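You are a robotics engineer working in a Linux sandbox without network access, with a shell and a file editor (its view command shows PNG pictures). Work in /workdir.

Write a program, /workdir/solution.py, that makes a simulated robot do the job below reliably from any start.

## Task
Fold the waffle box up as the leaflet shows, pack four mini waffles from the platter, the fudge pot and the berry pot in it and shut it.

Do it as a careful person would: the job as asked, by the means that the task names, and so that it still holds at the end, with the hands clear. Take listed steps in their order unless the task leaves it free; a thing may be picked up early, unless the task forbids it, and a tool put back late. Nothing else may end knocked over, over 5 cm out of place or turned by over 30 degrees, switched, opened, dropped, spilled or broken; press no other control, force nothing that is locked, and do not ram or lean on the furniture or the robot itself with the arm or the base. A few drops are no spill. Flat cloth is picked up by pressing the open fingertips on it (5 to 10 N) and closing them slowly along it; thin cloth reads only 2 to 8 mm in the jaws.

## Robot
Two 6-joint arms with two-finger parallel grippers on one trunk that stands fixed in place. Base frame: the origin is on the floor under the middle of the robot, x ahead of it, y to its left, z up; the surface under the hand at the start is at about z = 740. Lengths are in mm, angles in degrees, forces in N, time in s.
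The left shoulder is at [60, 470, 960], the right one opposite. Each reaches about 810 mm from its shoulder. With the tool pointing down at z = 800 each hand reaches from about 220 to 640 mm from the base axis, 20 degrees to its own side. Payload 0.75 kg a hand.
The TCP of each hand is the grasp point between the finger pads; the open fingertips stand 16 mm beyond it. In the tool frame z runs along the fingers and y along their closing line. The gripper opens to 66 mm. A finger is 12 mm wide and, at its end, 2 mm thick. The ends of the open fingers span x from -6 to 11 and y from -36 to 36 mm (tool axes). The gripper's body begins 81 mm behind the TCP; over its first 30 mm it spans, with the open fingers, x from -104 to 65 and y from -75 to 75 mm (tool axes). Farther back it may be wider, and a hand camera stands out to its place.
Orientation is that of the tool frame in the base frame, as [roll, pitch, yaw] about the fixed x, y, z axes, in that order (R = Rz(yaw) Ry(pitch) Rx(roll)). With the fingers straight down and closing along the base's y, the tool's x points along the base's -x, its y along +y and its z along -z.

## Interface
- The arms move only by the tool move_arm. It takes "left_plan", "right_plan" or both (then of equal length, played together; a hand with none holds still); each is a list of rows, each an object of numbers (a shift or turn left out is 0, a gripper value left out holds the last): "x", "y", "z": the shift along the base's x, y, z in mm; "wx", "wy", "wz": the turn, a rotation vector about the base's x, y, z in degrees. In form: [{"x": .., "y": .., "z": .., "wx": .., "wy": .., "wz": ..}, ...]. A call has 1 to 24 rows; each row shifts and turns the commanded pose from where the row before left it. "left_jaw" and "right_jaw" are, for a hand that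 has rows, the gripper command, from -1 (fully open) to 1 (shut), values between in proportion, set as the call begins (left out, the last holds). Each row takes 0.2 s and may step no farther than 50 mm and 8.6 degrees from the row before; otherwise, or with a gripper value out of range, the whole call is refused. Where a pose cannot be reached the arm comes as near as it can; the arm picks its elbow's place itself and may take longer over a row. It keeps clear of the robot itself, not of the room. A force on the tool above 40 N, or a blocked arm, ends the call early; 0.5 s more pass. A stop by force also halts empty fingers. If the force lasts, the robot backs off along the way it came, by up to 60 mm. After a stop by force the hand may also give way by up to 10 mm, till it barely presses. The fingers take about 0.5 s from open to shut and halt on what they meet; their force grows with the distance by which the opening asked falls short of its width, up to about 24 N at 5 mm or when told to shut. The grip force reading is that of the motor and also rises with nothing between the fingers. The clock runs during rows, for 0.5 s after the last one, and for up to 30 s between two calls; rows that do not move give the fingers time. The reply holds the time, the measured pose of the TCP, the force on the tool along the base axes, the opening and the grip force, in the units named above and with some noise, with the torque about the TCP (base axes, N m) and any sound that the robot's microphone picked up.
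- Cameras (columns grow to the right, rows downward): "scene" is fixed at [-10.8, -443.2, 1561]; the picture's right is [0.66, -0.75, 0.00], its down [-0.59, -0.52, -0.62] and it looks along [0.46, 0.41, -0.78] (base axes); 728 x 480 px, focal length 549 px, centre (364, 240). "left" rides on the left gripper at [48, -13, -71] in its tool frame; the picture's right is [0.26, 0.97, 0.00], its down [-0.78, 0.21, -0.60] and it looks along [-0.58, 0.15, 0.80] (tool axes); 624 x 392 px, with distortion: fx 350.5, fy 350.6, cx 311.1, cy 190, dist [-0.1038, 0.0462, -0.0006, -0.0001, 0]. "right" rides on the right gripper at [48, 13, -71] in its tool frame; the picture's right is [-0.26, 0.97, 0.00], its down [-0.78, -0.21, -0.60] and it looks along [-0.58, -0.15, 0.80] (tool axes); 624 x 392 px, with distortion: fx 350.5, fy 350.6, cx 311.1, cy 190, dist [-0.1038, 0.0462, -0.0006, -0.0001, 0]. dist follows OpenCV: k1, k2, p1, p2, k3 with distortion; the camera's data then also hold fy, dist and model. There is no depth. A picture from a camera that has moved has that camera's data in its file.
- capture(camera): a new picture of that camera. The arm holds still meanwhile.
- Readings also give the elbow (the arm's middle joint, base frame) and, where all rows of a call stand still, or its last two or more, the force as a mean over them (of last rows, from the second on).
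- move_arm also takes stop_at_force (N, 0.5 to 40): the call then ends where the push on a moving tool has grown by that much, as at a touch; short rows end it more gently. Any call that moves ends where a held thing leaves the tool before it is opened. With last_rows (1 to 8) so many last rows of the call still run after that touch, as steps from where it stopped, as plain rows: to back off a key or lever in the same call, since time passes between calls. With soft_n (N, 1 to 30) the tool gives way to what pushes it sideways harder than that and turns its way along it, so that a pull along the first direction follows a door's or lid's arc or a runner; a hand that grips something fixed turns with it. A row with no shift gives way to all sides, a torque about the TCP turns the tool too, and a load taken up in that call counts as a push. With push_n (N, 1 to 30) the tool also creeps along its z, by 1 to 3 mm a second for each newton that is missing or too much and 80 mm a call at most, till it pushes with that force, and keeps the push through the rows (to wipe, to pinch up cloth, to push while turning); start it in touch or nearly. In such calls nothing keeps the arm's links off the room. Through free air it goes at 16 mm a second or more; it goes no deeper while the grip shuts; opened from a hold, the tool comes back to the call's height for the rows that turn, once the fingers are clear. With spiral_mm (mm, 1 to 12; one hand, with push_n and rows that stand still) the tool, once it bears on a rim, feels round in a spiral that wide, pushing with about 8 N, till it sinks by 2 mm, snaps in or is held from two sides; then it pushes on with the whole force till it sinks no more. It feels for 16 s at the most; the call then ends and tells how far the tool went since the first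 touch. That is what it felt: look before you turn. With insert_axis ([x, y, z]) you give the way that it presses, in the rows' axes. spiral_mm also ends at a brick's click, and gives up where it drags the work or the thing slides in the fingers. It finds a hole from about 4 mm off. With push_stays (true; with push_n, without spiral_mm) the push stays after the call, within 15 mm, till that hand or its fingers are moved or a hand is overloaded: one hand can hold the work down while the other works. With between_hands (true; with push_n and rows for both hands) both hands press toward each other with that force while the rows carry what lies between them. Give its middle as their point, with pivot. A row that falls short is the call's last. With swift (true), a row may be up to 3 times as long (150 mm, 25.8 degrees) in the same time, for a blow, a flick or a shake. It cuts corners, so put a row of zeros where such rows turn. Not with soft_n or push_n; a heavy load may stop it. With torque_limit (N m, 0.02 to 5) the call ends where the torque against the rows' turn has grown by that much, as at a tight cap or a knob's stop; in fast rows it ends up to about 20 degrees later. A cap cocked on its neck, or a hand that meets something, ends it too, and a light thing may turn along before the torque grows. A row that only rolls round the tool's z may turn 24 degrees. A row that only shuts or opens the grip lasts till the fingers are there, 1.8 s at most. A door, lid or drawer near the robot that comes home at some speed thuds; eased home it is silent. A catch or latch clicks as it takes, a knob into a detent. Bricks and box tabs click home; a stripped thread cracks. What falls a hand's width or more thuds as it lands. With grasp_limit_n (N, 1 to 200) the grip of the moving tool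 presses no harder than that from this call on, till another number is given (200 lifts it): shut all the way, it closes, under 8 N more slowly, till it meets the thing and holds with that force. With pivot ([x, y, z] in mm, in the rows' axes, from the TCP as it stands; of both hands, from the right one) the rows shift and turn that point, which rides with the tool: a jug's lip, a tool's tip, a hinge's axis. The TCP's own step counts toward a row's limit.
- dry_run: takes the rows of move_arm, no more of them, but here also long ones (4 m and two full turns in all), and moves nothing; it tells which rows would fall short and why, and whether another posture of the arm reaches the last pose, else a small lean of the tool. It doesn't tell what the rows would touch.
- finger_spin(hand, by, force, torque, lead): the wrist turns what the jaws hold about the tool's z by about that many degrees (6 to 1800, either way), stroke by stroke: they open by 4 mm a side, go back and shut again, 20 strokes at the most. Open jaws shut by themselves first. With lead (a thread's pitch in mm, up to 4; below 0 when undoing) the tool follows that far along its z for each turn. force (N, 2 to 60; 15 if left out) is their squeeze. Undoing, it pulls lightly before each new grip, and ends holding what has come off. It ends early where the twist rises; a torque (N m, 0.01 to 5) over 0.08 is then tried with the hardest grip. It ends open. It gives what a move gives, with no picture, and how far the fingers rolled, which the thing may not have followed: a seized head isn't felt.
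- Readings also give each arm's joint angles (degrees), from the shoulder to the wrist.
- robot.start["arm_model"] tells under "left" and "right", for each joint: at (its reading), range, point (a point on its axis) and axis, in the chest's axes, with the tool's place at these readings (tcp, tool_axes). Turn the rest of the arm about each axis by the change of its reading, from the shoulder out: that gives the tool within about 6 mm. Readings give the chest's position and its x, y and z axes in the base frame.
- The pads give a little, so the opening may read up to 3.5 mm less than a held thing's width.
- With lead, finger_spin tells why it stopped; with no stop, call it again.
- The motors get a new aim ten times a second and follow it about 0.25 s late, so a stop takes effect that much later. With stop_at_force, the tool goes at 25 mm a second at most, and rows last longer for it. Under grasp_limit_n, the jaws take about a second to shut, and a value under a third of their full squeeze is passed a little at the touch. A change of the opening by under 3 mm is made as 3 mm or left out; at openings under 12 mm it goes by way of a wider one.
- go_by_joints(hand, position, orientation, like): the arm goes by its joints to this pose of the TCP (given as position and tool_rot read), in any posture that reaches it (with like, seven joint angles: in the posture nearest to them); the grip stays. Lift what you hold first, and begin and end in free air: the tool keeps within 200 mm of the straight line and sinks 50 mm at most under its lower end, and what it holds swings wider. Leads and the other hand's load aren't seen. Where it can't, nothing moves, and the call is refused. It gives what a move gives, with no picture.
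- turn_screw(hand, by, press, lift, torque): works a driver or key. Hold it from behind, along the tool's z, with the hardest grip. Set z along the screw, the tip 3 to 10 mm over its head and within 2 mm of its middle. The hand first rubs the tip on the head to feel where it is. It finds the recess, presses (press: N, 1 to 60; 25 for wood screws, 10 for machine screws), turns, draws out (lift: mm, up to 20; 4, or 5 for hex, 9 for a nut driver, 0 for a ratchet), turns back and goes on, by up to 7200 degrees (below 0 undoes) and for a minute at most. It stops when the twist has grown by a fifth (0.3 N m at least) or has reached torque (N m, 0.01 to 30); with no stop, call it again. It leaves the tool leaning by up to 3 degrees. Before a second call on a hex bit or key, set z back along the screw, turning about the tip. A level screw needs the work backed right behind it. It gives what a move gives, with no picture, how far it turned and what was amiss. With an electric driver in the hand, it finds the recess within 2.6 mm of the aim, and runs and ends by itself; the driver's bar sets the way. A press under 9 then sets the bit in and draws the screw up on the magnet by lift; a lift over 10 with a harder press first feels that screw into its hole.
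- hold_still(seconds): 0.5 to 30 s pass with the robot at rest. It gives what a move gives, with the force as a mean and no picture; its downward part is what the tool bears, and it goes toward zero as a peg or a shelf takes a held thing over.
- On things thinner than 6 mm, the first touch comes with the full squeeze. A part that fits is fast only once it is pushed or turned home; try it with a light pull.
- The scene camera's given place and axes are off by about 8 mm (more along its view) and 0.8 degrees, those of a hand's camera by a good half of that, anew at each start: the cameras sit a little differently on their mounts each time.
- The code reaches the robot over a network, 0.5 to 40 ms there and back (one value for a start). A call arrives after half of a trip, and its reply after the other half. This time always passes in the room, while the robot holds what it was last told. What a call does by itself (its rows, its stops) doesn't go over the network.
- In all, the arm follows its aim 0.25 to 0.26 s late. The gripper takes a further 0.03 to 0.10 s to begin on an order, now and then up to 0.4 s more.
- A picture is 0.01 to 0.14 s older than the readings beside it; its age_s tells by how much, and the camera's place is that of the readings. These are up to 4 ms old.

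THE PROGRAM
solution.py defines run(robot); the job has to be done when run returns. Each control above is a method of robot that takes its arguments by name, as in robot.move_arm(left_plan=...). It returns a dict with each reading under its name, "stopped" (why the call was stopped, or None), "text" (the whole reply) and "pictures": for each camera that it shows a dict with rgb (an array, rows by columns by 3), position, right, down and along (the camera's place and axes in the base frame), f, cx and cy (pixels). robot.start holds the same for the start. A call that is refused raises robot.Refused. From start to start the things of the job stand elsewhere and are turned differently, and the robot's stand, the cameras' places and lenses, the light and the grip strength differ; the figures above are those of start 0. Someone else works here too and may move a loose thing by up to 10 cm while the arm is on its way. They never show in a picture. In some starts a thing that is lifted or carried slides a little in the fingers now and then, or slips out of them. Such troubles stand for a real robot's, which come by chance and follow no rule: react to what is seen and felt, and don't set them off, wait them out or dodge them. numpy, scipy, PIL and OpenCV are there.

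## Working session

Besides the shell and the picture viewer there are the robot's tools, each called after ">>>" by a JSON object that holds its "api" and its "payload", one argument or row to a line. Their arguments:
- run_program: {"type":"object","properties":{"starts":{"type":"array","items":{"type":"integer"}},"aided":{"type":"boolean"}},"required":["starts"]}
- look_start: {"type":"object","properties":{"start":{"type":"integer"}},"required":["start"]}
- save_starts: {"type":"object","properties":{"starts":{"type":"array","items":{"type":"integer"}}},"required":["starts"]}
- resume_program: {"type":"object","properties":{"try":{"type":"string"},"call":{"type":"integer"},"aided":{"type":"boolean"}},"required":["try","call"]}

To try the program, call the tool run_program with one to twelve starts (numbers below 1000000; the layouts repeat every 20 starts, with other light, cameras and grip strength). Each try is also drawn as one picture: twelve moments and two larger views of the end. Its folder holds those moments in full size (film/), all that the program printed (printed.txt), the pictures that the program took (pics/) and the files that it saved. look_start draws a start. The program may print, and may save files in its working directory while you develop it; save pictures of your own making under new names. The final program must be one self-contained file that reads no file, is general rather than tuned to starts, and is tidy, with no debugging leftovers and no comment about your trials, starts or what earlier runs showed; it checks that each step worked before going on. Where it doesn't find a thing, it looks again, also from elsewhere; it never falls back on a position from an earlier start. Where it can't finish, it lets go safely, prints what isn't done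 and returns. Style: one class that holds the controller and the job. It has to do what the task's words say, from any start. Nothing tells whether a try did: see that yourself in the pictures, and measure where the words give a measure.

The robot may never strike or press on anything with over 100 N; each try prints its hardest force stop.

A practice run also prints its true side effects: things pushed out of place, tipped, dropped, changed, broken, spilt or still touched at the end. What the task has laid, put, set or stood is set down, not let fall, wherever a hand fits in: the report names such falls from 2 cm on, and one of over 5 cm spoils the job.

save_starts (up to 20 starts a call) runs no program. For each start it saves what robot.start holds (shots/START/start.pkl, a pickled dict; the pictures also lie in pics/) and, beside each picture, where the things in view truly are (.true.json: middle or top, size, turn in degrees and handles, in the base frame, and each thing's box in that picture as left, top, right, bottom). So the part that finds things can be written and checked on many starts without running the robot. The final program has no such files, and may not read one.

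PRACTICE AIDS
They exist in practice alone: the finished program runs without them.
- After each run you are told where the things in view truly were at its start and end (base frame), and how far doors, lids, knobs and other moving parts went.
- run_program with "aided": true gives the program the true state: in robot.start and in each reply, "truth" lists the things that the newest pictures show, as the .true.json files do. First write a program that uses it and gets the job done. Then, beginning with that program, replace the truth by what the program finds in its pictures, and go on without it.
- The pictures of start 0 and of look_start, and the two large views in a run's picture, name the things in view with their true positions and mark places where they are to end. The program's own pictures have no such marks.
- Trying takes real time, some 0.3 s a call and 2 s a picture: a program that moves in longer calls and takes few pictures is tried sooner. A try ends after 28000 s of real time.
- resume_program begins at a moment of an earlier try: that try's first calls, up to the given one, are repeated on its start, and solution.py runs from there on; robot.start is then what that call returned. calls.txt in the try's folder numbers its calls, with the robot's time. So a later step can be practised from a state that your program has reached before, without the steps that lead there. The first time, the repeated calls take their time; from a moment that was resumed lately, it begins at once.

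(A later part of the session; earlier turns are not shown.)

>>> {"api": "run_program", "payload": {
  "starts": [119,120,121,102,114,113,124,125,126,127,128,129],
  "aided": true
}}

```text
start 119: the program ran to its end; ended at 1556 s after 882 calls; force stops 0; side effects: none; picture: runs/119_start119/film.png
truly, at the start (base frame, mm): waffle box middle [451.0, 22.0, 741.0], turned -5.0 degrees; mini waffle middle [465.0, -320.0, 758.0], turned -80.0 degrees; waffle box inside top [451.0, 23.0, 743.0], turned -5.0 degrees; mini waffle middle [379.0, -331.0, 758.0], turned -86.0 degrees; mini waffle middle [455.0, -237.0, 758.0], turned -85.0 degrees; mini waffle middle [369.0, -247.0, 758.0], turned -81.0 degrees; fudge pot middle [540.0, -227.0, 764.0], turned -74.0 degrees; berry pot middle [550.0, -310.0, 764.0], turned -94.0 degrees; waffle box left side middle [334.0, 31.0, 741.0], turned to 0.0 degrees (shut 90.0, open 0.0); waffle box left front ear middle [325.0, -91.0, 741.0], turned to -0.0 degrees (shut 90.0, open 0.0); waffle box left back ear middle [344.0, 153.0, 741.0], turned to 0.0 degrees (shut 90.0, open 0.0); waffle box front wall middle [441.0, -100.0, 741.0], turned to -0.0 degrees (shut 90.0, open 0.0); waffle box back wall middle [461.0, 144.0, 741.0], turned to -0.0 degrees (shut 90.0, open 0.0); waffle box wall top middle [439.0, -129.0, 741.0], turned to -0.0 degrees (shut 90.0, open 0.0); platter middle [459.0, -279.0, 744.0], turned -83.0 degrees; waffle box inner wall middle [437.0, -157.0, 741.0], turned to 0.0 degrees (shut 90.0, open 0.0)
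truly, at the end (base frame, mm): waffle box wall top middle [378.0, -123.0, 793.0], turned to 87.9 degrees (shut 90.0, open 0.0); waffle box front wall middle [379.0, -127.0, 767.0], turned to 89.4 degrees (shut 90.0, open 0.0); waffle box back wall middle [369.0, 68.0, 767.0], turned to 87.5 degrees (shut 90.0, open 0.0); waffle box inner wall middle [378.0, -119.0, 768.0], turned to 91.3 degrees (shut 90.0, open 0.0); waffle box lid flap middle [378.0, -115.0, 771.0], turned to 87.0 degrees (shut 90.0, open 0.0); platter middle [459.0, -279.0, 744.0], turned -83.0 degrees; waffle box lid middle [374.0, -23.0, 792.0], turned to 92.6 degrees (shut 90.0, open 0.0); waffle box left lid wing middle [287.0, -30.0, 772.0], turned to 89.8 degrees (shut 90.0, open 0.0); waffle box right lid wing middle [461.0, -22.0, 772.0], turned to 89.2 degrees (shut 90.0, open 0.0); waffle box left side middle [282.0, -34.0, 767.0], turned to 89.6 degrees (shut 90.0, open 0.0); waffle box right side middle [466.0, -25.0, 767.0], turned to 89.9 degrees (shut 90.0, open 0.0); waffle box leaflet middle [780.0, 115.0, 873.0], turned -89.0 degrees
truly, parts that move: waffle box left side turns from 90 (shut) to 0 (open) degrees: 0 at the start, -0.1 to 144.9 on the way, 89.6 at the end; waffle box left front ear turns from 90 (shut) to 0 (open) degrees: -0 at the start, -20.2 to 146.5 on the way, 89.6 at the end; waffle box left back ear turns from 90 (shut) to 0 (open) degrees: 0 at the start, -20.6 to 146.3 on the way, 90 at the end; waffle box front wall turns from 90 (shut) to 0 (open) degrees: -0 at the start, -0.3 to 90.6 on the way, 89.4 at the end; waffle box back wall turns from 90 (shut) to 0 (open) degrees: -0 at the start, -0.7 to 90.5 on the way, 87.5 at the end; waffle box wall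 top turns from 90 (shut) to 0 (open) degrees: -0 at the start, -0 to 97.7 on the way, 87.9 at the end; waffle box inner wall turns from 90 (shut) to 0 (open) degrees: 0 at the start, -1.4 to 109.5 on the way, 91.3 at the end; waffle box left lid wing turns from 90 (shut) to 0 (open) degrees: 0 at the start, -2.1 to 151.4 on the way, 89.8 at the end
done

start 120: the program ran to its end; ended at 1515 s after 837 calls; force stops 0; side effects: none; picture: runs/119_start120/film.png
truly, at the start (base frame, mm): waffle box middle [478.0, 57.0, 741.0], turned 1.0 degrees; mini waffle middle [482.0, -252.0, 758.0], turned -79.0 degrees; waffle box inside top [478.0, 59.0, 743.0], turned 1.0 degrees; mini waffle middle [417.0, -353.0, 758.0], turned -80.0 degrees; mini waffle middle [501.0, -334.0, 758.0], turned -74.0 degrees; mini waffle middle [398.0, -272.0, 758.0], turned -75.0 degrees; fudge pot middle [566.0, -233.0, 764.0], turned -68.0 degrees; berry pot middle [585.0, -315.0, 764.0], turned -88.0 degrees; platter middle [490.0, -293.0, 744.0], turned -77.0 degrees; waffle box left side middle [361.0, 55.0, 741.0], turned to 0.0 degrees (shut 90.0, open 0.0); waffle box left front ear middle [363.0, -67.0, 741.0], turned to -0.0 degrees (shut 90.0, open 0.0); waffle box inner wall middle [481.0, -123.0, 741.0], turned to 0.0 degrees (shut 90.0, open 0.0); waffle box left back ear middle [359.0, 177.0, 741.0], turned to 0.0 degrees (shut 90.0, open 0.0); waffle box wall top middle [480.0, -94.0, 741.0], turned to -0.0 degrees (shut 90.0, open 0.0); waffle box front wall middle [480.0, -65.0, 741.0], turned to -0.0 degrees (shut 90.0, open 0.0); waffle box back wall middle [476.0, 179.0, 741.0], turned to -0.0 degrees (shut 90.0, open 0.0)
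truly, at the end (base frame, mm): waffle box wall top middle [371.0, -121.0, 793.0], turned to 85.7 degrees (shut 90.0, open 0.0); waffle box back wall middle [360.0, 70.0, 767.0], turned to 87.6 degrees (shut 90.0, open 0.0); waffle box front wall middle [371.0, -124.0, 767.0], turned to 89.5 degrees (shut 90.0, open 0.0); waffle box inner wall middle [371.0, -118.0, 768.0], turned to 94.4 degrees (shut 90.0, open 0.0); platter middle [490.0, -293.0, 744.0], turned -77.0 degrees; waffle box lid middle [365.0, -21.0, 790.0], turned to 94.1 degrees (shut 90.0, open 0.0); waffle box right lid wing middle [452.0, -19.0, 769.0], turned to 89.9 degrees (shut 90.0, open 0.0); waffle box left lid wing middle [278.0, -28.0, 769.0], turned to 89.3 degrees (shut 90.0, open 0.0); waffle box right side middle [457.0, -23.0, 767.0], turned to 89.6 degrees (shut 90.0, open 0.0); waffle box left side middle [274.0, -33.0, 767.0], turned to 90.3 degrees (shut 90.0, open 0.0); waffle box leaflet middle [749.0, 99.0, 873.0], turned -88.0 degrees
truly, parts that move: waffle box left side turns from 90 (shut) to 0 (open) degrees: 0 at the start, 0 to 143.6 on the way, 90.3 at the end; waffle box left front ear turns from 90 (shut) to 0 (open) degrees: -0 at the start, -16.9 to 145.8 on the way, 89.6 at the end; waffle box inner wall turns from 90 (shut) to 0 (open) degrees: 0 at the start, -1.2 to 109 on the way, 94.4 at the end; waffle box left back ear turns from 90 (shut) to 0 (open) degrees: 0 at the start, -17.2 to 146.9 on the way, 90 at the end; waffle box wall top turns from 90 (shut) to 0 (open) degrees: -0 at the start, -0 to 97.4 on the way, 85.7 at the end; waffle box front wall turns from 90 (shut) to 0 (open) degrees: -0 at the start, -0.3 to 90.6 on the way, 89.5 at the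 end; waffle box back wall turns from 90 (shut) to 0 (open) degrees: -0 at the start, -0.7 to 90.5 on the way, 87.6 at the end; waffle box left lid wing turns from 90 (shut) to 0 (open) degrees: 0 at the start, -2.4 to 149.9 on the way, 89.3 at the end
done

start 121: the program ran to its end; ended at 925 s after 487 calls; force stops 0; side effects: none; picture: runs/119_start121/film.png
truly, at the start (base frame, mm): waffle box middle [486.0, 53.0, 741.0], turned -7.0 degrees; mini waffle middle [416.0, -368.0, 758.0], turned -79.0 degrees; waffle box inside top [486.0, 55.0, 743.0], turned -7.0 degrees; mini waffle middle [479.0, -266.0, 758.0], turned -78.0 degrees; mini waffle middle [499.0, -348.0, 758.0], turned -73.0 degrees; mini waffle middle [395.0, -287.0, 758.0], turned -74.0 degrees; fudge pot middle [562.0, -245.0, 764.0], turned -67.0 degrees; berry pot middle [582.0, -327.0, 764.0], turned -87.0 degrees; waffle box left front ear middle [355.0, -55.0, 741.0], turned to -0.0 degrees (shut 90.0, open 0.0); waffle box left side middle [369.0, 66.0, 741.0], turned to 0.0 degrees (shut 90.0, open 0.0); waffle box front wall middle [472.0, -69.0, 741.0], turned to -0.0 degrees (shut 90.0, open 0.0); waffle box wall top middle [468.0, -97.0, 741.0], turned to -0.0 degrees (shut 90.0, open 0.0); waffle box left back ear middle [383.0, 187.0, 741.0], turned to 0.0 degrees (shut 90.0, open 0.0); platter middle [488.0, -307.0, 744.0], turned -76.0 degrees; waffle box inner wall middle [465.0, -126.0, 741.0], turned to 0.0 degrees (shut 90.0, open 0.0); waffle box back wall middle [500.0, 174.0, 741.0], turned to -0.0 degrees (shut 90.0, open 0.0)
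truly, at the end (base frame, mm): waffle box middle [390.0, 69.0, 741.0], turned 6.0 degrees; mini waffle middle [416.0, -368.0, 758.0], turned -79.0 degrees; waffle box inside top [390.0, 71.0, 743.0], turned 6.0 degrees; mini waffle middle [479.0, -266.0, 758.0], turned -78.0 degrees; mini waffle middle [499.0, -348.0, 758.0], turned -73.0 degrees; mini waffle middle [395.0, -287.0, 758.0], turned -74.0 degrees; fudge pot middle [562.0, -245.0, 764.0], turned -67.0 degrees; berry pot middle [582.0, -327.0, 764.0], turned -87.0 degrees; waffle box lid flap middle [354.0, 419.0, 742.0], turned to 0.2 degrees (shut 90.0, open 0.0); waffle box lid middle [366.0, 307.0, 741.0], turned to -0.0 degrees (shut 90.0, open 0.0); waffle box left lid wing middle [259.0, 299.0, 742.0], turned to 0.1 degrees (shut 90.0, open 0.0); waffle box right lid wing middle [472.0, 321.0, 742.0], turned to 0.5 degrees (shut 90.0, open 0.0); platter middle [488.0, -307.0, 744.0], turned -76.0 degrees; waffle box left back ear middle [284.0, 180.0, 767.0], turned to -0.6 degrees (shut 90.0, open 0.0); waffle box back wall middle [378.0, 190.0, 741.0], turned to -0.0 degrees (shut 90.0, open 0.0); waffle box right back ear middle [475.0, 200.0, 767.0], turned to -7.4 degrees (shut 90.0, open 0.0)
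truly, parts that move: waffle box left front ear turns from 90 (shut) to 0 (open) degrees: -0 at the start, -14.5 to 146.9 on the way, 87.7 at the end; waffle box left side turns from 90 (shut) to 0 (open) degrees: 0 at the start, 0 to 143 on the way, 84.9 at the end; waffle box front wall turns from 90 (shut) to 0 (open) degrees: -0 at the start, -0.2 to 90.5 on the way, 51.7 at the end; waffle box wall top turns from 90 (shut) to 0 (open) degrees: -0 at the start, -8 to 19.2 on the way, 1.3 at the end; waffle box left back ear turns from 90 (shut) to 0 (open) degrees: 0 at the start, -14.7 to 0.1 on the way, -0.6 at the end; waffle box inner wall turns from 90 (shut) to 0 (open) degrees: 0 at the start, -0.2 to 104.8 on the way, 41.7 at the end; waffle box back wall turns from 90 (shut) to 0 (open) degrees: -0 at the start, -0.4 to 0.3 on the way, -0 at the end; waffle box left lid wing turns from 90 (shut) to 0 (open) degrees: 0 at the start, 0 to 0.2 on the way, 0.1 at the end
While trying to roll the inner wall over: stopped in row 17 (right hand): the arm was blocked (hand on something outside); the commanded pose is now the measured one.
While trying to roll the inner wall over: stopped in row 17 (right hand): the arm was blocked (hand on something outside); the commanded pose is now the measured one.
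While trying to roll the inner wall over: stopped in row 17 (right hand): the arm was blocked (hand on something outside); the commanded pose is now the measured one.
While trying to roll the inner wall over: stopped in row 16 (right hand): the arm was blocked (hand on something outside); the commanded pose is now the measured one.
GAVE UP 6 roll the inner wall over

start 102: the program ran to its end; ended at 993 s after 520 calls; force stops 0; side effects: none; picture: runs/119_start102/film.png
truly, at the start (base frame, mm): waffle box middle [441.0, 104.0, 741.0], turned -8.0 degrees; mini waffle middle [466.0, -248.0, 758.0], turned -94.0 degrees; waffle box inside top [441.0, 106.0, 743.0], turned -8.0 degrees; mini waffle middle [378.0, -329.0, 758.0], turned -95.0 degrees; mini waffle middle [464.0, -332.0, 758.0], turned -89.0 degrees; mini waffle middle [381.0, -245.0, 758.0], turned -90.0 degrees; fudge pot middle [552.0, -251.0, 764.0], turned -83.0 degrees; berry pot middle [550.0, -335.0, 764.0], turned -103.0 degrees; platter middle [464.0, -290.0, 744.0], turned -92.0 degrees; waffle box left front ear middle [307.0, 0.0, 741.0], turned to -0.0 degrees (shut 90.0, open 0.0); waffle box left side middle [325.0, 121.0, 741.0], turned to 0.0 degrees (shut 90.0, open 0.0); waffle box front wall middle [423.0, -17.0, 741.0], turned to -0.0 degrees (shut 90.0, open 0.0); waffle box wall top middle [419.0, -45.0, 741.0], turned to -0.0 degrees (shut 90.0, open 0.0); waffle box inner wall middle [415.0, -74.0, 741.0], turned to 0.0 degrees (shut 90.0, open 0.0); waffle box left back ear middle [342.0, 241.0, 741.0], turned to 0.0 degrees (shut 90.0, open 0.0); waffle box right front ear middle [539.0, -34.0, 741.0], turned to -0.0 degrees (shut 90.0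, open 0.0)
truly, at the end (base frame, mm): waffle box middle [389.0, 70.0, 741.0], turned 4.0 degrees; mini waffle middle [466.0, -248.0, 758.0], turned -94.0 degrees; waffle box inside top [389.0, 72.0, 743.0], turned 4.0 degrees; mini waffle middle [378.0, -329.0, 758.0], turned -95.0 degrees; mini waffle middle [464.0, -332.0, 758.0], turned -89.0 degrees; mini waffle middle [381.0, -245.0, 758.0], turned -90.0 degrees; fudge pot middle [552.0, -251.0, 764.0], turned -83.0 degrees; berry pot middle [550.0, -335.0, 764.0], turned -103.0 degrees; waffle box lid flap middle [363.0, 421.0, 742.0], turned to 0.0 degrees (shut 90.0, open 0.0); waffle box lid middle [371.0, 309.0, 741.0], turned to 0.0 degrees (shut 90.0, open 0.0); waffle box left lid wing middle [264.0, 304.0, 742.0], turned to 0.1 degrees (shut 90.0, open 0.0); platter middle [464.0, -290.0, 744.0], turned -92.0 degrees; waffle box right lid wing middle [478.0, 320.0, 742.0], turned to 0.1 degrees (shut 90.0, open 0.0); waffle box left back ear middle [283.0, 184.0, 767.0], turned to -8.1 degrees (shut 90.0, open 0.0); waffle box back wall middle [380.0, 192.0, 741.0], turned to -0.0 degrees (shut 90.0, open 0.0); waffle box right back ear middle [477.0, 199.0, 767.0], turned to -8.5 degrees (shut 90.0, open 0.0)
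truly, parts that move: waffle box left front ear turns from 90 (shut) to 0 (open) degrees: -0 at the start, -19.8 to 146.1 on the way, 87.2 at the end; waffle box left side turns from 90 (shut) to 0 (open) degrees: 0 at the start, 0 to 144.7 on the way, 85.6 at the end; waffle box front wall turns from 90 (shut) to 0 (open) degrees: -0 at the start, -0.3 to 90.5 on the way, 51.7 at the end; waffle box wall top turns from 90 (shut) to 0 (open) degrees: -0 at the start, -11 to 18.7 on the way, 0.7 at the end; waffle box inner wall turns from 90 (shut) to 0 (open) degrees: 0 at the start, -0.1 to 114.9 on the way, 45.8 at the end; waffle box left back ear turns from 90 (shut) to 0 (open) degrees: 0 at the start, -20.2 to 0.1 on the way, -8.1 at the end; waffle box right front ear turns from 90 (shut) to 0 (open) degrees: -0 at the start, -20.3 to 147.5 on the way, 88.1 at the end; waffle box left lid wing turns from 90 (shut) to 0 (open) degrees: 0 at the start, 0 to 0.1 on the way, 0.1 at the end
While trying to roll the inner wall over: stopped in row 17 (right hand): the arm was blocked (hand on something outside); the commanded pose is now the measured one.
While trying to roll the inner wall over: stopped in row 16 (right hand): the arm was blocked (hand on something outside); the commanded pose is now the measured one.
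While trying to roll the inner wall over: stopped in row 16 (right hand): the arm was blocked (hand on something outside); the commanded pose is now the measured one.
While trying to roll the inner wall over: stopped in row 17 (right hand): the arm was blocked (hand on something outside); the commanded pose is now the measured one.
GAVE UP 6 roll the inner wall over

start 114: the program ran to its end; ended at 1533 s after 868 calls; force stops 0; side effects: none; picture: runs/119_start114/film.png
truly, at the start (base frame, mm): waffle box middle [436.0, 101.0, 741.0], turned -7.0 degrees; mini waffle middle [437.0, -352.0, 758.0], turned -81.0 degrees; waffle box inside top [437.0, 102.0, 743.0], turned -7.0 degrees; mini waffle middle [521.0, -334.0, 758.0], turned -75.0 degrees; mini waffle middle [419.0, -270.0, 758.0], turned -76.0 degrees; mini waffle middle [503.0, -252.0, 758.0], turned -80.0 degrees; fudge pot middle [587.0, -234.0, 764.0], turned -69.0 degrees; berry pot middle [605.0, -316.0, 764.0], turned -89.0 degrees; waffle box left front ear middle [306.0, -7.0, 741.0], turned to -0.0 degrees (shut 90.0, open 0.0); waffle box left side middle [320.0, 115.0, 741.0], turned to 0.0 degrees (shut 90.0, open 0.0); waffle box front wall middle [422.0, -21.0, 741.0], turned to -0.0 degrees (shut 90.0, open 0.0); waffle box wall top middle [418.0, -49.0, 741.0], turned to -0.0 degrees (shut 90.0, open 0.0); waffle box inner wall middle [415.0, -78.0, 741.0], turned to 0.0 degrees (shut 90.0, open 0.0); platter middle [511.0, -293.0, 744.0], turned -78.0 degrees; waffle box right front ear middle [538.0, -35.0, 741.0], turned to -0.0 degrees (shut 90.0, open 0.0); waffle box left back ear middle [335.0, 236.0, 741.0], turned to 0.0 degrees (shut 90.0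, open 0.0)
truly, at the end (base frame, mm): waffle box wall top middle [366.0, -128.0, 793.0], turned to 89.8 degrees (shut 90.0, open 0.0); waffle box back wall middle [357.0, 63.0, 767.0], turned to 87.5 degrees (shut 90.0, open 0.0); waffle box front wall middle [366.0, -131.0, 767.0], turned to 89.4 degrees (shut 90.0, open 0.0); waffle box inner wall middle [366.0, -124.0, 767.0], turned to 89.4 degrees (shut 90.0, open 0.0); waffle box lid flap middle [366.0, -120.0, 770.0], turned to 86.9 degrees (shut 90.0, open 0.0); waffle box lid middle [361.0, -27.0, 792.0], turned to 92.8 degrees (shut 90.0, open 0.0); platter middle [511.0, -293.0, 744.0], turned -78.0 degrees; waffle box right lid wing middle [448.0, -26.0, 772.0], turned to 89.6 degrees (shut 90.0, open 0.0); waffle box left lid wing middle [274.0, -35.0, 772.0], turned to 89.7 degrees (shut 90.0, open 0.0); waffle box right side middle [453.0, -30.0, 767.0], turned to 89.3 degrees (shut 90.0, open 0.0); waffle box left side middle [270.0, -39.0, 767.0], turned to 90.0 degrees (shut 90.0, open 0.0); waffle box leaflet middle [788.0, 74.0, 873.0], turned -73.0 degrees
truly, parts that move: waffle box left front ear turns from 90 (shut) to 0 (open) degrees: -0 at the start, -17.1 to 146.8 on the way, 89.6 at the end; waffle box left side turns from 90 (shut) to 0 (open) degrees: 0 at the start, 0 to 143.7 on the way, 90 at the end; waffle box front wall turns from 90 (shut) to 0 (open) degrees: -0 at the start, -0.2 to 90.7 on the way, 89.4 at the end; waffle box wall top turns from 90 (shut) to 0 (open) degrees: -0 at the start, -0 to 98.4 on the way, 89.8 at the end; waffle box inner wall turns from 90 (shut) to 0 (open) degrees: 0 at the start, -1.3 to 102.7 on the way, 89.4 at the end; waffle box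 right front ear turns from 90 (shut) to 0 (open) degrees: -0 at the start, -18.2 to 148.6 on the way, 89.6 at the end; waffle box left back ear turns from 90 (shut) to 0 (open) degrees: 0 at the start, -17.4 to 146.9 on the way, 90 at the end; waffle box left lid wing turns from 90 (shut) to 0 (open) degrees: 0 at the start, -2.7 to 150.9 on the way, 89.7 at the end
While trying to pack a waffle: the waffle is no longer where it was.
done

start 113: the program ran to its end; ended at 1501 s after 852 calls; force stops 0; side effects: none; picture: runs/119_start113/film.png
truly, at the start (base frame, mm): waffle box middle [448.0, 97.0, 741.0], turned -8.0 degrees; mini waffle middle [378.0, -224.0, 758.0], turned -106.0 degrees; waffle box inside top [449.0, 99.0, 743.0], turned -8.0 degrees; mini waffle middle [460.0, -250.0, 758.0], turned -110.0 degrees; mini waffle middle [352.0, -304.0, 758.0], turned -111.0 degrees; mini waffle middle [434.0, -330.0, 758.0], turned -105.0 degrees; fudge pot middle [542.0, -277.0, 764.0], turned -99.0 degrees; berry pot middle [516.0, -357.0, 764.0], turned -119.0 degrees; waffle box left front ear middle [316.0, -9.0, 741.0], turned to -0.0 degrees (shut 90.0, open 0.0); waffle box left side middle [332.0, 112.0, 741.0], turned to 0.0 degrees (shut 90.0, open 0.0); waffle box front wall middle [432.0, -24.0, 741.0], turned to -0.0 degrees (shut 90.0, open 0.0); waffle box wall top middle [429.0, -53.0, 741.0], turned to -0.0 degrees (shut 90.0, open 0.0); waffle box inner wall middle [425.0, -81.0, 741.0], turned to 0.0 degrees (shut 90.0, open 0.0); waffle box left back ear middle [348.0, 233.0, 741.0], turned to 0.0 degrees (shut 90.0, open 0.0); waffle box right front ear middle [548.0, -40.0, 741.0], turned to -0.0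 degrees (shut 90.0, open 0.0); platter middle [446.0, -290.0, 744.0], turned -108.0 degrees
truly, at the end (base frame, mm): waffle box inside top [369.0, -23.0, 743.0], turned 4.0 degrees; waffle box wall top middle [377.0, -118.0, 793.0], turned to 90.3 degrees (shut 90.0, open 0.0); waffle box back wall middle [362.0, 73.0, 767.0], turned to 87.6 degrees (shut 90.0, open 0.0); waffle box front wall middle [377.0, -121.0, 767.0], turned to 89.5 degrees (shut 90.0, open 0.0); waffle box inner wall middle [377.0, -115.0, 767.0], turned to 89.8 degrees (shut 90.0, open 0.0); platter middle [446.0, -290.0, 744.0], turned -108.0 degrees; waffle box lid middle [369.0, -18.0, 789.0], turned to 94.3 degrees (shut 90.0, open 0.0); waffle box right lid wing middle [456.0, -14.0, 769.0], turned to 88.8 degrees (shut 90.0, open 0.0); waffle box left lid wing middle [282.0, -27.0, 769.0], turned to 89.4 degrees (shut 90.0, open 0.0); waffle box right side middle [461.0, -18.0, 767.0], turned to 89.6 degrees (shut 90.0, open 0.0); waffle box left side middle [279.0, -32.0, 767.0], turned to 90.5 degrees (shut 90.0, open 0.0); waffle box leaflet middle [738.0, 159.0, 873.0], turned -95.0 degrees
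truly, parts that move: waffle box left front ear turns from 90 (shut) to 0 (open) degrees: -0 at the start, -19 to 147.2 on the way, 89.6 at the end; waffle box left side turns from 90 (shut) to 0 (open) degrees: 0 at the start, 0 to 144.4 on the way, 90.5 at the end; waffle box front wall turns from 90 (shut) to 0 (open) degrees: -0 at the start, -0.2 to 90.6 on the way, 89.5 at the end; waffle box wall top turns from 90 (shut) to 0 (open) degrees: -0 at the start, -0 to 98.3 on the way, 90.3 at the end; waffle box inner wall turns from 90 (shut) to 0 (open) degrees: 0 at the start, -1.3 to 109.5 on the way, 89.8 at the end; waffle box left back ear turns from 90 (shut) to 0 (open) degrees: 0 at the start, -19.4 to 146.8 on the way, 90 at the end; waffle box right front ear turns from 90 (shut) to 0 (open) degrees: -0 at the start, -21.4 to 146.5 on the way, 89.6 at the end; waffle box left lid wing turns from 90 (shut) to 0 (open) degrees: 0 at the start, -4.3 to 150.6 on the way, 89.4 at the end
done

start 124: the program ran to its end; ended at 1512 s after 855 calls; force stops 0; side effects: none; picture: runs/119_start124/film.png
truly, at the start (base frame, mm): waffle box middle [448.0, 82.0, 741.0], turned -8.0 degrees; mini waffle middle [487.0, -230.0, 758.0], turned -98.0 degrees; waffle box inside top [448.0, 83.0, 743.0], turned -8.0 degrees; mini waffle middle [393.0, -305.0, 758.0], turned -99.0 degrees; mini waffle middle [401.0, -221.0, 758.0], turned -94.0 degrees; mini waffle middle [479.0, -313.0, 758.0], turned -93.0 degrees; fudge pot middle [573.0, -238.0, 764.0], turned -87.0 degrees; berry pot middle [564.0, -322.0, 764.0], turned -107.0 degrees; platter middle [482.0, -271.0, 744.0], turned -96.0 degrees; waffle box left front ear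 middle [314.0, -22.0, 741.0], turned to -0.0 degrees (shut 90.0, open 0.0); waffle box left side middle [332.0, 99.0, 741.0], turned to 0.0 degrees (shut 90.0, open 0.0); waffle box front wall middle [430.0, -39.0, 741.0], turned to -0.0 degrees (shut 90.0, open 0.0); waffle box wall top middle [426.0, -68.0, 741.0], turned to -0.0 degrees (shut 90.0, open 0.0); waffle box inner wall middle [421.0, -96.0, 741.0], turned to 0.0 degrees (shut 90.0, open 0.0); waffle box left back ear middle [350.0, 219.0, 741.0], turned to 0.0 degrees (shut 90.0, open 0.0); waffle box back wall middle [466.0, 203.0, 741.0], turned to -0.0 degrees (shut 90.0, open 0.0)
truly, at the end (base frame, mm): waffle box wall top middle [375.0, -122.0, 793.0], turned to 84.2 degrees (shut 90.0, open 0.0); waffle box back wall middle [364.0, 69.0, 767.0], turned to 87.5 degrees (shut 90.0, open 0.0); waffle box front wall middle [375.0, -126.0, 767.0], turned to 89.5 degrees (shut 90.0, open 0.0); waffle box inner wall middle [375.0, -118.0, 768.0], turned to 94.9 degrees (shut 90.0, open 0.0); waffle box lid flap middle [375.0, -114.0, 771.0], turned to 87.1 degrees (shut 90.0, open 0.0); platter middle [482.0, -271.0, 744.0], turned -96.0 degrees; waffle box lid middle [369.0, -22.0, 792.0], turned to 92.6 degrees (shut 90.0, open 0.0); waffle box right lid wing middle [456.0, -20.0, 772.0], turned to 89.8 degrees (shut 90.0, open 0.0); waffle box left lid wing middle [282.0, -30.0, 772.0], turned to 89.1 degrees (shut 90.0, open 0.0); waffle box right side middle [461.0, -23.0, 767.0], turned to 89.6 degrees (shut 90.0, open 0.0); waffle box left side middle [278.0, -34.0, 767.0], turned to 90.1 degrees (shut 90.0, open 0.0); waffle box leaflet middle [730.0, 71.0, 873.0], turned -84.0 degrees
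truly, parts that move: waffle box left front ear turns from 90 (shut) to 0 (open) degrees: -0 at the start, -17.9 to 146.7 on the way, 89.6 at the end; waffle box left side turns from 90 (shut) to 0 (open) degrees: 0 at the start, 0 to 144 on the way, 90.1 at the end; waffle box front wall turns from 90 (shut) to 0 (open) degrees: -0 at the start, -0.3 to 90.6 on the way, 89.5 at the end; waffle box wall top turns from 90 (shut) to 0 (open) degrees: -0 at the start, -0 to 97.6 on the way, 84.2 at the end; waffle box inner wall turns from 90 (shut) to 0 (open) degrees: 0 at the start, -1.3 to 109.3 on the way, 94.9 at the end; waffle box left back ear turns from 90 (shut) to 0 (open) degrees: 0 at the start, -18.2 to 146.5 on the way, 90 at the end; waffle box back wall turns from 90 (shut) to 0 (open) degrees: -0 at the start, -0.7 to 90.5 on the way, 87.5 at the end; waffle box left lid wing turns from 90 (shut) to 0 (open) degrees: 0 at the start, -2.6 to 150 on the way, 89.1 at the end
done

start 125: the program ran to its end; ended at 1514 s after 848 calls; force stops 0; side effects: none; picture: runs/119_start125/film.png
truly, at the start (base frame, mm): waffle box middle [456.0, 29.0, 741.0], turned -1.0 degrees; mini waffle middle [456.0, -351.0, 758.0], turned -71.0 degrees; waffle box inside top [457.0, 31.0, 743.0], turned -1.0 degrees; mini waffle middle [433.0, -270.0, 758.0], turned -76.0 degrees; mini waffle middle [373.0, -375.0, 758.0], turned -77.0 degrees; mini waffle middle [350.0, -294.0, 758.0], turned -72.0 degrees; fudge pot middle [516.0, -247.0, 764.0], turned -65.0 degrees; berry pot middle [539.0, -327.0, 764.0], turned -85.0 degrees; platter middle [443.0, -311.0, 744.0], turned -74.0 degrees; waffle box left side middle [339.0,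 31.0, 741.0], turned to 0.0 degrees (shut 90.0, open 0.0); waffle box left front ear middle [337.0, -91.0, 741.0], turned to -0.0 degrees (shut 90.0, open 0.0); waffle box left back ear middle [342.0, 153.0, 741.0], turned to 0.0 degrees (shut 90.0, open 0.0); waffle box inner wall middle [453.0, -150.0, 741.0], turned to 0.0 degrees (shut 90.0, open 0.0); waffle box front wall middle [454.0, -93.0, 741.0], turned to -0.0 degrees (shut 90.0, open 0.0); waffle box wall top middle [454.0, -122.0, 741.0], turned to -0.0 degrees (shut 90.0, open 0.0); waffle box back wall middle [459.0, 151.0, 741.0], turned to -0.0 degrees (shut 90.0, open 0.0)
truly, at the end (base frame, mm): waffle box inside top [368.0, -29.0, 743.0], turned 3.0 degrees; waffle box wall top middle [373.0, -124.0, 792.0], turned to 91.8 degrees (shut 90.0, open 0.0); waffle box back wall middle [362.0, 67.0, 767.0], turned to 87.6 degrees (shut 90.0, open 0.0); waffle box front wall middle [374.0, -127.0, 767.0], turned to 89.5 degrees (shut 90.0, open 0.0); waffle box inner wall middle [373.0, -120.0, 767.0], turned to 88.7 degrees (shut 90.0, open 0.0); waffle box lid flap middle [373.0, -116.0, 765.0], turned to 83.9 degrees (shut 90.0, open 0.0); platter middle [443.0, -311.0, 744.0], turned -74.0 degrees; waffle box lid middle [368.0, -23.0, 789.0], turned to 94.4 degrees (shut 90.0, open 0.0); waffle box right lid wing middle [455.0, -21.0, 769.0], turned to 88.9 degrees (shut 90.0, open 0.0); waffle box left lid wing middle [281.0, -31.0, 769.0], turned to 89.3 degrees (shut 90.0, open 0.0); waffle box right side middle [460.0, -25.0, 767.0], turned to 89.6 degrees (shut 90.0, open 0.0); waffle box left side middle [277.0, -36.0, 767.0], turned to 90.5 degrees (shut 90.0, open 0.0); waffle box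 leaflet middle [717.0, 25.0, 873.0], turned -91.0 degrees
truly, parts that move: waffle box left side turns from 90 (shut) to 0 (open) degrees: 0 at the start, 0 to 143.7 on the way, 90.5 at the end; waffle box left front ear turns from 90 (shut) to 0 (open) degrees: -0 at the start, -17.3 to 146.5 on the way, 89.6 at the end; waffle box left back ear turns from 90 (shut) to 0 (open) degrees: 0 at the start, -17.6 to 146.2 on the way, 90 at the end; waffle box inner wall turns from 90 (shut) to 0 (open) degrees: 0 at the start, -1.2 to 103.1 on the way, 88.7 at the end; waffle box front wall turns from 90 (shut) to 0 (open) degrees: -0 at the start, -0.3 to 90.4 on the way, 89.5 at the end; waffle box wall top turns from 90 (shut) to 0 (open) degrees: -0 at the start, -0 to 98.1 on the way, 91.8 at the end; waffle box back wall turns from 90 (shut) to 0 (open) degrees: -0 at the start, -0.8 to 90.5 on the way, 87.6 at the end; waffle box left lid wing turns from 90 (shut) to 0 (open) degrees: 0 at the start, -1.1 to 150.1 on the way, 89.3 at the end
done

start 126: the program ran to its end; ended at 1571 s after 875 calls; force stops 0; side effects: none; picture: runs/119_start126/film.png
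truly, at the start (base frame, mm): waffle box middle [442.0, 42.0, 741.0], turned -23.0 degrees; mini waffle middle [461.0, -344.0, 758.0], turned -81.0 degrees; waffle box inside top [443.0, 44.0, 743.0], turned -23.0 degrees; mini waffle middle [376.0, -353.0, 758.0], turned -87.0 degrees; mini waffle middle [452.0, -260.0, 758.0], turned -86.0 degrees; mini waffle middle [366.0, -270.0, 758.0], turned -82.0 degrees; fudge pot middle [537.0, -251.0, 764.0], turned -75.0 degrees; berry pot middle [547.0, -334.0, 764.0], turned -95.0 degrees; waffle box left side middle [334.0, 88.0, 741.0], turned to 0.0 degrees (shut 90.0, open 0.0); waffle box left front ear middle [287.0, -25.0, 741.0], turned to -0.0 degrees (shut 90.0, open 0.0); waffle box front wall middle [394.0, -70.0, 741.0], turned to -0.0 degrees (shut 90.0, open 0.0); platter middle [456.0, -302.0, 744.0], turned -84.0 degrees; waffle box wall top middle [383.0, -97.0, 741.0], turned to -0.0 degrees (shut 90.0, open 0.0); waffle box left back ear middle [381.0, 200.0, 741.0], turned to 0.0 degrees (shut 90.0, open 0.0); waffle box inner wall middle [372.0, -123.0, 741.0], turned to 0.0 degrees (shut 90.0, open 0.0); waffle box back wall middle [489.0, 155.0, 741.0], turned to -0.0 degrees (shut 90.0, open 0.0)
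truly, at the end (base frame, mm): waffle box middle [371.0, -30.0, 741.0], turned 2.0 degrees; waffle box wall top middle [375.0, -123.0, 793.0], turned to 87.9 degrees (shut 90.0, open 0.0); waffle box back wall middle [368.0, 68.0, 767.0], turned to 87.6 degrees (shut 90.0, open 0.0); waffle box front wall middle [375.0, -126.0, 767.0], turned to 89.4 degrees (shut 90.0, open 0.0); waffle box inner wall middle [375.0, -119.0, 768.0], turned to 91.3 degrees (shut 90.0, open 0.0); waffle box lid flap middle [374.0, -115.0, 769.0], turned to 86.6 degrees (shut 90.0, open 0.0); platter middle [456.0, -302.0, 744.0], turned -84.0 degrees; waffle box lid middle [371.0, -23.0, 791.0], turned to 93.1 degrees (shut 90.0, open 0.0); waffle box left lid wing middle [284.0, -29.0, 771.0], turned to 89.4 degrees (shut 90.0, open 0.0); waffle box right lid wing middle [458.0, -23.0, 771.0], turned to 89.3 degrees (shut 90.0, open 0.0); waffle box left side middle [280.0, -33.0, 767.0], turned to 90.0 degrees (shut 90.0, open 0.0); waffle box right side middle [463.0, -26.0, 767.0], turned to 89.8 degrees (shut 90.0, open 0.0); waffle box leaflet middle [751.0, -16.0, 873.0], turned -98.0 degrees
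truly, parts that move: waffle box left side turns from 90 (shut) to 0 (open) degrees: 0 at the start, -0.1 to 143.5 on the way, 90 at the end; waffle box left front ear turns from 90 (shut) to 0 (open) degrees: -0 at the start, -16.6 to 146.1 on the way, 89.6 at the end; waffle box front wall turns from 90 (shut) to 0 (open) degrees: -0 at the start, -0.3 to 90.5 on the way, 89.4 at the end; waffle box wall top turns from 90 (shut) to 0 (open) degrees: -0 at the start, -0 to 97.4 on the way, 87.9 at the end; waffle box left back ear turns from 90 (shut) to 0 (open) degrees: 0 at the start, -16.9 to 146.3 on the way, 90 at the end; waffle box inner wall turns from 90 (shut) to 0 (open) degrees: 0 at the start, -1.2 to 110.1 on the way, 91.3 at the end; waffle box back wall turns from 90 (shut) to 0 (open) degrees: -0 at the start, -1 to 90.5 on the way, 87.6 at the end; waffle box left lid wing turns from 90 (shut) to 0 (open) degrees: 0 at the start, -1.8 to 150.3 on the way, 89.4 at the end
done

start 127: the program ran to its end; ended at 1538 s after 873 calls; force stops 0; side effects: none; picture: runs/119_start127/film.png
truly, at the start (base frame, mm): waffle box middle [439.0, 25.0, 741.0], turned 20.0 degrees; mini waffle middle [343.0, -276.0, 758.0], turned -80.0 degrees; waffle box inside top [439.0, 27.0, 743.0], turned 20.0 degrees; mini waffle middle [355.0, -359.0, 758.0], turned -85.0 degrees; mini waffle middle [440.0, -347.0, 758.0], turned -79.0 degrees; mini waffle middle [428.0, -264.0, 758.0], turned -84.0 degrees; fudge pot middle [513.0, -252.0, 764.0], turned -73.0 degrees; berry pot middle [525.0, -335.0, 764.0], turned -93.0 degrees; platter middle [433.0, -306.0, 744.0], turned -82.0 degrees; waffle box left side middle [329.0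, -15.0, 741.0], turned to 0.0 degrees (shut 90.0, open 0.0); waffle box left back ear middle [287.0, 99.0, 741.0], turned to 0.0 degrees (shut 90.0, open 0.0); waffle box left front ear middle [372.0, -130.0, 741.0], turned to -0.0 degrees (shut 90.0, open 0.0); waffle box back wall middle [397.0, 140.0, 741.0], turned to -0.0 degrees (shut 90.0, open 0.0); waffle box front wall middle [482.0, -89.0, 741.0], turned to -0.0 degrees (shut 90.0, open 0.0); waffle box left lid wing middle [254.0, 216.0, 741.0], turned to 0.0 degrees (shut 90.0, open 0.0); waffle box wall top middle [492.0, -116.0, 741.0], turned to -0.0 degrees (shut 90.0, open 0.0)
truly, at the end (base frame, mm): waffle box middle [363.0, -27.0, 741.0], turned 3.0 degrees; waffle box wall top middle [368.0, -120.0, 793.0], turned to 86.9 degrees (shut 90.0, open 0.0); waffle box back wall middle [358.0, 71.0, 767.0], turned to 87.5 degrees (shut 90.0, open 0.0); waffle box front wall middle [368.0, -124.0, 767.0], turned to 89.4 degrees (shut 90.0, open 0.0); waffle box inner wall middle [368.0, -117.0, 768.0], turned to 92.3 degrees (shut 90.0, open 0.0); waffle box lid flap middle [368.0, -112.0, 771.0], turned to 87.2 degrees (shut 90.0, open 0.0); platter middle [433.0, -306.0, 744.0], turned -82.0 degrees; waffle box lid middle [363.0, -20.0, 792.0], turned to 92.5 degrees (shut 90.0, open 0.0); waffle box right lid wing middle [450.0, -19.0, 772.0], turned to 88.4 degrees (shut 90.0, open 0.0); waffle box left lid wing middle [276.0, -28.0, 772.0], turned to 89.3 degrees (shut 90.0, open 0.0); waffle box right side middle [455.0, -22.0, 767.0], turned to 89.7 degrees (shut 90.0, open 0.0); waffle box left side middle [272.0, -32.0, 767.0], turned to 90.4 degrees (shut 90.0, open 0.0); waffle box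 leaflet middle [731.0, 166.0, 873.0], turned -84.0 degrees
truly, parts that move: waffle box left side turns from 90 (shut) to 0 (open) degrees: 0 at the start, 0 to 143.8 on the way, 90.4 at the end; waffle box left back ear turns from 90 (shut) to 0 (open) degrees: 0 at the start, -17.9 to 146.4 on the way, 90 at the end; waffle box left front ear turns from 90 (shut) to 0 (open) degrees: -0 at the start, -17.5 to 147 on the way, 89.6 at the end; waffle box back wall turns from 90 (shut) to 0 (open) degrees: -0 at the start, -0.5 to 90.5 on the way, 87.5 at the end; waffle box front wall turns from 90 (shut) to 0 (open) degrees: -0 at the start, -0.3 to 90.6 on the way, 89.4 at the end; waffle box left lid wing turns from 90 (shut) to 0 (open) degrees: 0 at the start, -3.6 to 150.7 on the way, 89.3 at the end; waffle box wall top turns from 90 (shut) to 0 (open) degrees: -0 at the start, -0 to 96.9 on the way, 86.9 at the end; waffle box lid flap turns from 90 (shut) to 0 (open) degrees: 0 at the start, -28.4 to 112.1 on the way, 87.2 at the end
While trying to pack a pot: a finger meets something beside the pot.
done

start 128: the program ran to its end; ended at 1622 s after 921 calls; force stops 0; side effects: none; picture: runs/119_start128/film.png
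truly, at the start (base frame, mm): waffle box middle [460.0, 90.0, 741.0], turned -9.0 degrees; mini waffle middle [465.0, -321.0, 758.0], turned -88.0 degrees; waffle box inside top [460.0, 91.0, 743.0], turned -9.0 degrees; mini waffle middle [381.0, -235.0, 758.0], turned -89.0 degrees; mini waffle middle [379.0, -319.0, 758.0], turned -94.0 degrees; mini waffle middle [467.0, -237.0, 758.0], turned -93.0 degrees; fudge pot middle [553.0, -238.0, 764.0], turned -82.0 degrees; berry pot middle [551.0, -322.0, 764.0], turned -102.0 degrees; waffle box left front ear middle [325.0, -13.0, 741.0], turned to -0.0 degrees (shut 90.0, open 0.0); waffle box left side middle [344.0, 108.0, 741.0], turned to 0.0 degrees (shut 90.0, open 0.0); waffle box front wall middle [441.0, -31.0, 741.0], turned to -0.0 degrees (shut 90.0, open 0.0); waffle box wall top middle [436.0, -60.0, 741.0], turned to -0.0 degrees (shut 90.0, open 0.0); platter middle [465.0, -279.0, 744.0], turned -91.0 degrees; waffle box inner wall middle [432.0, -88.0, 741.0], turned to 0.0 degrees (shut 90.0, open 0.0); waffle box left back ear middle [363.0, 228.0, 741.0], turned to 0.0 degrees (shut 90.0, open 0.0); waffle box right front ear middle [556.0, -49.0, 741.0], turned to -0.0 degrees (shut 90.0, open 0.0)
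truly, at the end (base frame, mm): waffle box inside top [365.0, -27.0, 743.0], turned 4.0 degrees; waffle box wall top middle [371.0, -122.0, 793.0], turned to 86.8 degrees (shut 90.0, open 0.0); waffle box back wall middle [359.0, 69.0, 767.0], turned to 87.6 degrees (shut 90.0, open 0.0); waffle box front wall middle [372.0, -125.0, 767.0], turned to 89.5 degrees (shut 90.0, open 0.0); waffle box inner wall middle [371.0, -118.0, 768.0], turned to 93.2 degrees (shut 90.0, open 0.0); waffle box lid flap middle [371.0, -114.0, 766.0], turned to 84.5 degrees (shut 90.0, open 0.0); platter middle [465.0, -279.0, 744.0], turned -91.0 degrees; waffle box lid middle [365.0, -21.0, 790.0], turned to 94.2 degrees (shut 90.0, open 0.0); waffle box right lid wing middle [452.0, -19.0, 769.0], turned to 90.0 degrees (shut 90.0, open 0.0); waffle box left lid wing middle [278.0, -30.0, 769.0], turned to 89.1 degrees (shut 90.0, open 0.0); waffle box right side middle [457.0, -23.0, 767.0], turned to 89.6 degrees (shut 90.0, open 0.0); waffle box left side middle [274.0, -34.0, 767.0], turned to 90.0 degrees (shut 90.0, open 0.0); waffle box leaflet middle [765.0, 178.0, 873.0], turned -87.0 degrees
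truly, parts that move: waffle box left front ear turns from 90 (shut) to 0 (open) degrees: -0 at the start, -18.3 to 145.3 on the way, 89.6 at the end; waffle box left side turns from 90 (shut) to 0 (open) degrees: 0 at the start, 0 to 144.1 on the way, 90 at the end; waffle box front wall turns from 90 (shut) to 0 (open) degrees: -0 at the start, -0.2 to 90.6 on the way, 89.5 at the end; waffle box wall top turns from 90 (shut) to 0 (open) degrees: -0 at the start, -0 to 97.8 on the way, 86.8 at the end; waffle box inner wall turns from 90 (shut) to 0 (open) degrees: 0 at the start, -1.2 to 103.8 on the way, 93.2 at the end; waffle box left back ear turns from 90 (shut) to 0 (open) degrees: 0 at the start, -18.6 to 147 on the way, 90 at the end; waffle box right front ear turns from 90 (shut) to 0 (open) degrees: -0 at the start, -19.7 to 146 on the way, 89.7 at the end; waffle box left lid wing turns from 90 (shut) to 0 (open) degrees: 0 at the start, -1.7 to 149.8 on the way, 89.1 at the end
While trying to fold the near front ear in: the right hand does not hold the card.
While trying to fold the near front ear in: the right hand does not hold the card.
While trying to pack a waffle: the waffle is no longer where it was.
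done

start 129: the program ran to its end; ended at 1510 s after 855 calls; force stops 0; side effects: none; picture: runs/119_start129/film.png
truly, at the start (base frame, mm): waffle box middle [380.0, 55.0, 741.0], turned -30.0 degrees; mini waffle middle [431.0, -255.0, 758.0], turned -86.0 degrees; waffle box inside top [381.0, 57.0, 743.0], turned -30.0 degrees; mini waffle middle [345.0, -264.0, 758.0], turned -82.0 degrees; mini waffle middle [354.0, -348.0, 758.0], turned -87.0 degrees; mini waffle middle [439.0, -339.0, 758.0], turned -81.0 degrees; fudge pot middle [516.0, -246.0, 764.0], turned -75.0 degrees; berry pot middle [525.0, -330.0, 764.0], turned -95.0 degrees; platter middle [434.0, -297.0, 744.0], turned -84.0 degrees; waffle box left front ear middle [218.0, 7.0, 741.0], turned to -0.0 degrees (shut 90.0, open 0.0); waffle box front wall middle [319.0, -51.0, 741.0], turned to -0.0 degrees (shut 90.0, open 0.0); waffle box wall top middle [305.0, -76.0, 741.0], turned to -0.0 degrees (shut 90.0, open 0.0); waffle box left side middle [279.0, 114.0, 741.0], turned to 0.0 degrees (shut 90.0, open 0.0); waffle box inner wall middle [291.0, -100.0, 741.0], turned to 0.0 degrees (shut 90.0, open 0.0); waffle box right front ear middle [420.0, -109.0, 741.0], turned to -0.0 degrees (shut 90.0, open 0.0); waffle box right side middle [482.0, -3.0, 741.0], turned to 0.0 degrees (shut 90.0, open 0.0)
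truly, at the end (base frame, mm): waffle box wall top middle [374.0, -120.0, 793.0], turned to 89.5 degrees (shut 90.0, open 0.0); waffle box back wall middle [359.0, 71.0, 767.0], turned to 87.6 degrees (shut 90.0, open 0.0); waffle box front wall middle [374.0, -123.0, 767.0], turned to 89.4 degrees (shut 90.0, open 0.0); waffle box inner wall middle [374.0, -116.0, 767.0], turned to 89.7 degrees (shut 90.0, open 0.0); waffle box lid flap middle [373.0, -111.0, 768.0], turned to 86.2 degrees (shut 90.0, open 0.0); platter middle [434.0, -297.0, 744.0], turned -84.0 degrees; waffle box lid middle [366.0, -19.0, 791.0], turned to 93.5 degrees (shut 90.0, open 0.0); waffle box right lid wing middle [453.0, -15.0, 771.0], turned to 88.8 degrees (shut 90.0, open 0.0); waffle box left lid wing middle [279.0, -29.0, 771.0], turned to 88.8 degrees (shut 90.0, open 0.0); waffle box right side middle [458.0, -19.0, 767.0], turned to 90.1 degrees (shut 90.0, open 0.0); waffle box left side middle [275.0, -34.0, 767.0], turned to 90.3 degrees (shut 90.0, open 0.0); waffle box leaflet middle [762.0, -77.0, 873.0], turned -90.0 degrees
truly, parts that move: waffle box left front ear turns from 90 (shut) to 0 (open) degrees: -0 at the start, -17.8 to 146.7 on the way, 89.6 at the end; waffle box front wall turns from 90 (shut) to 0 (open) degrees: -0 at the start, -0.2 to 90.6 on the way, 89.4 at the end; waffle box wall top turns from 90 (shut) to 0 (open) degrees: -0 at the start, -0 to 98.2 on the way, 89.5 at the end; waffle box left side turns from 90 (shut) to 0 (open) degrees: 0 at the start, 0 to 144 on the way, 90.3 at the end; waffle box inner wall turns from 90 (shut) to 0 (open) degrees: 0 at the start, -1.2 to 102.7 on the way, 89.7 at the end; waffle box right front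 ear turns from 90 (shut) to 0 (open) degrees: -0 at the start, -20.1 to 146.7 on the way, 89.6 at the end; waffle box right side turns from 90 (shut) to 0 (open) degrees: 0 at the start, 0 to 144.8 on the way, 90.1 at the end; waffle box left lid wing turns from 90 (shut) to 0 (open) degrees: 0 at the start, -1.2 to 149.7 on the way, 88.8 at the end
done
```

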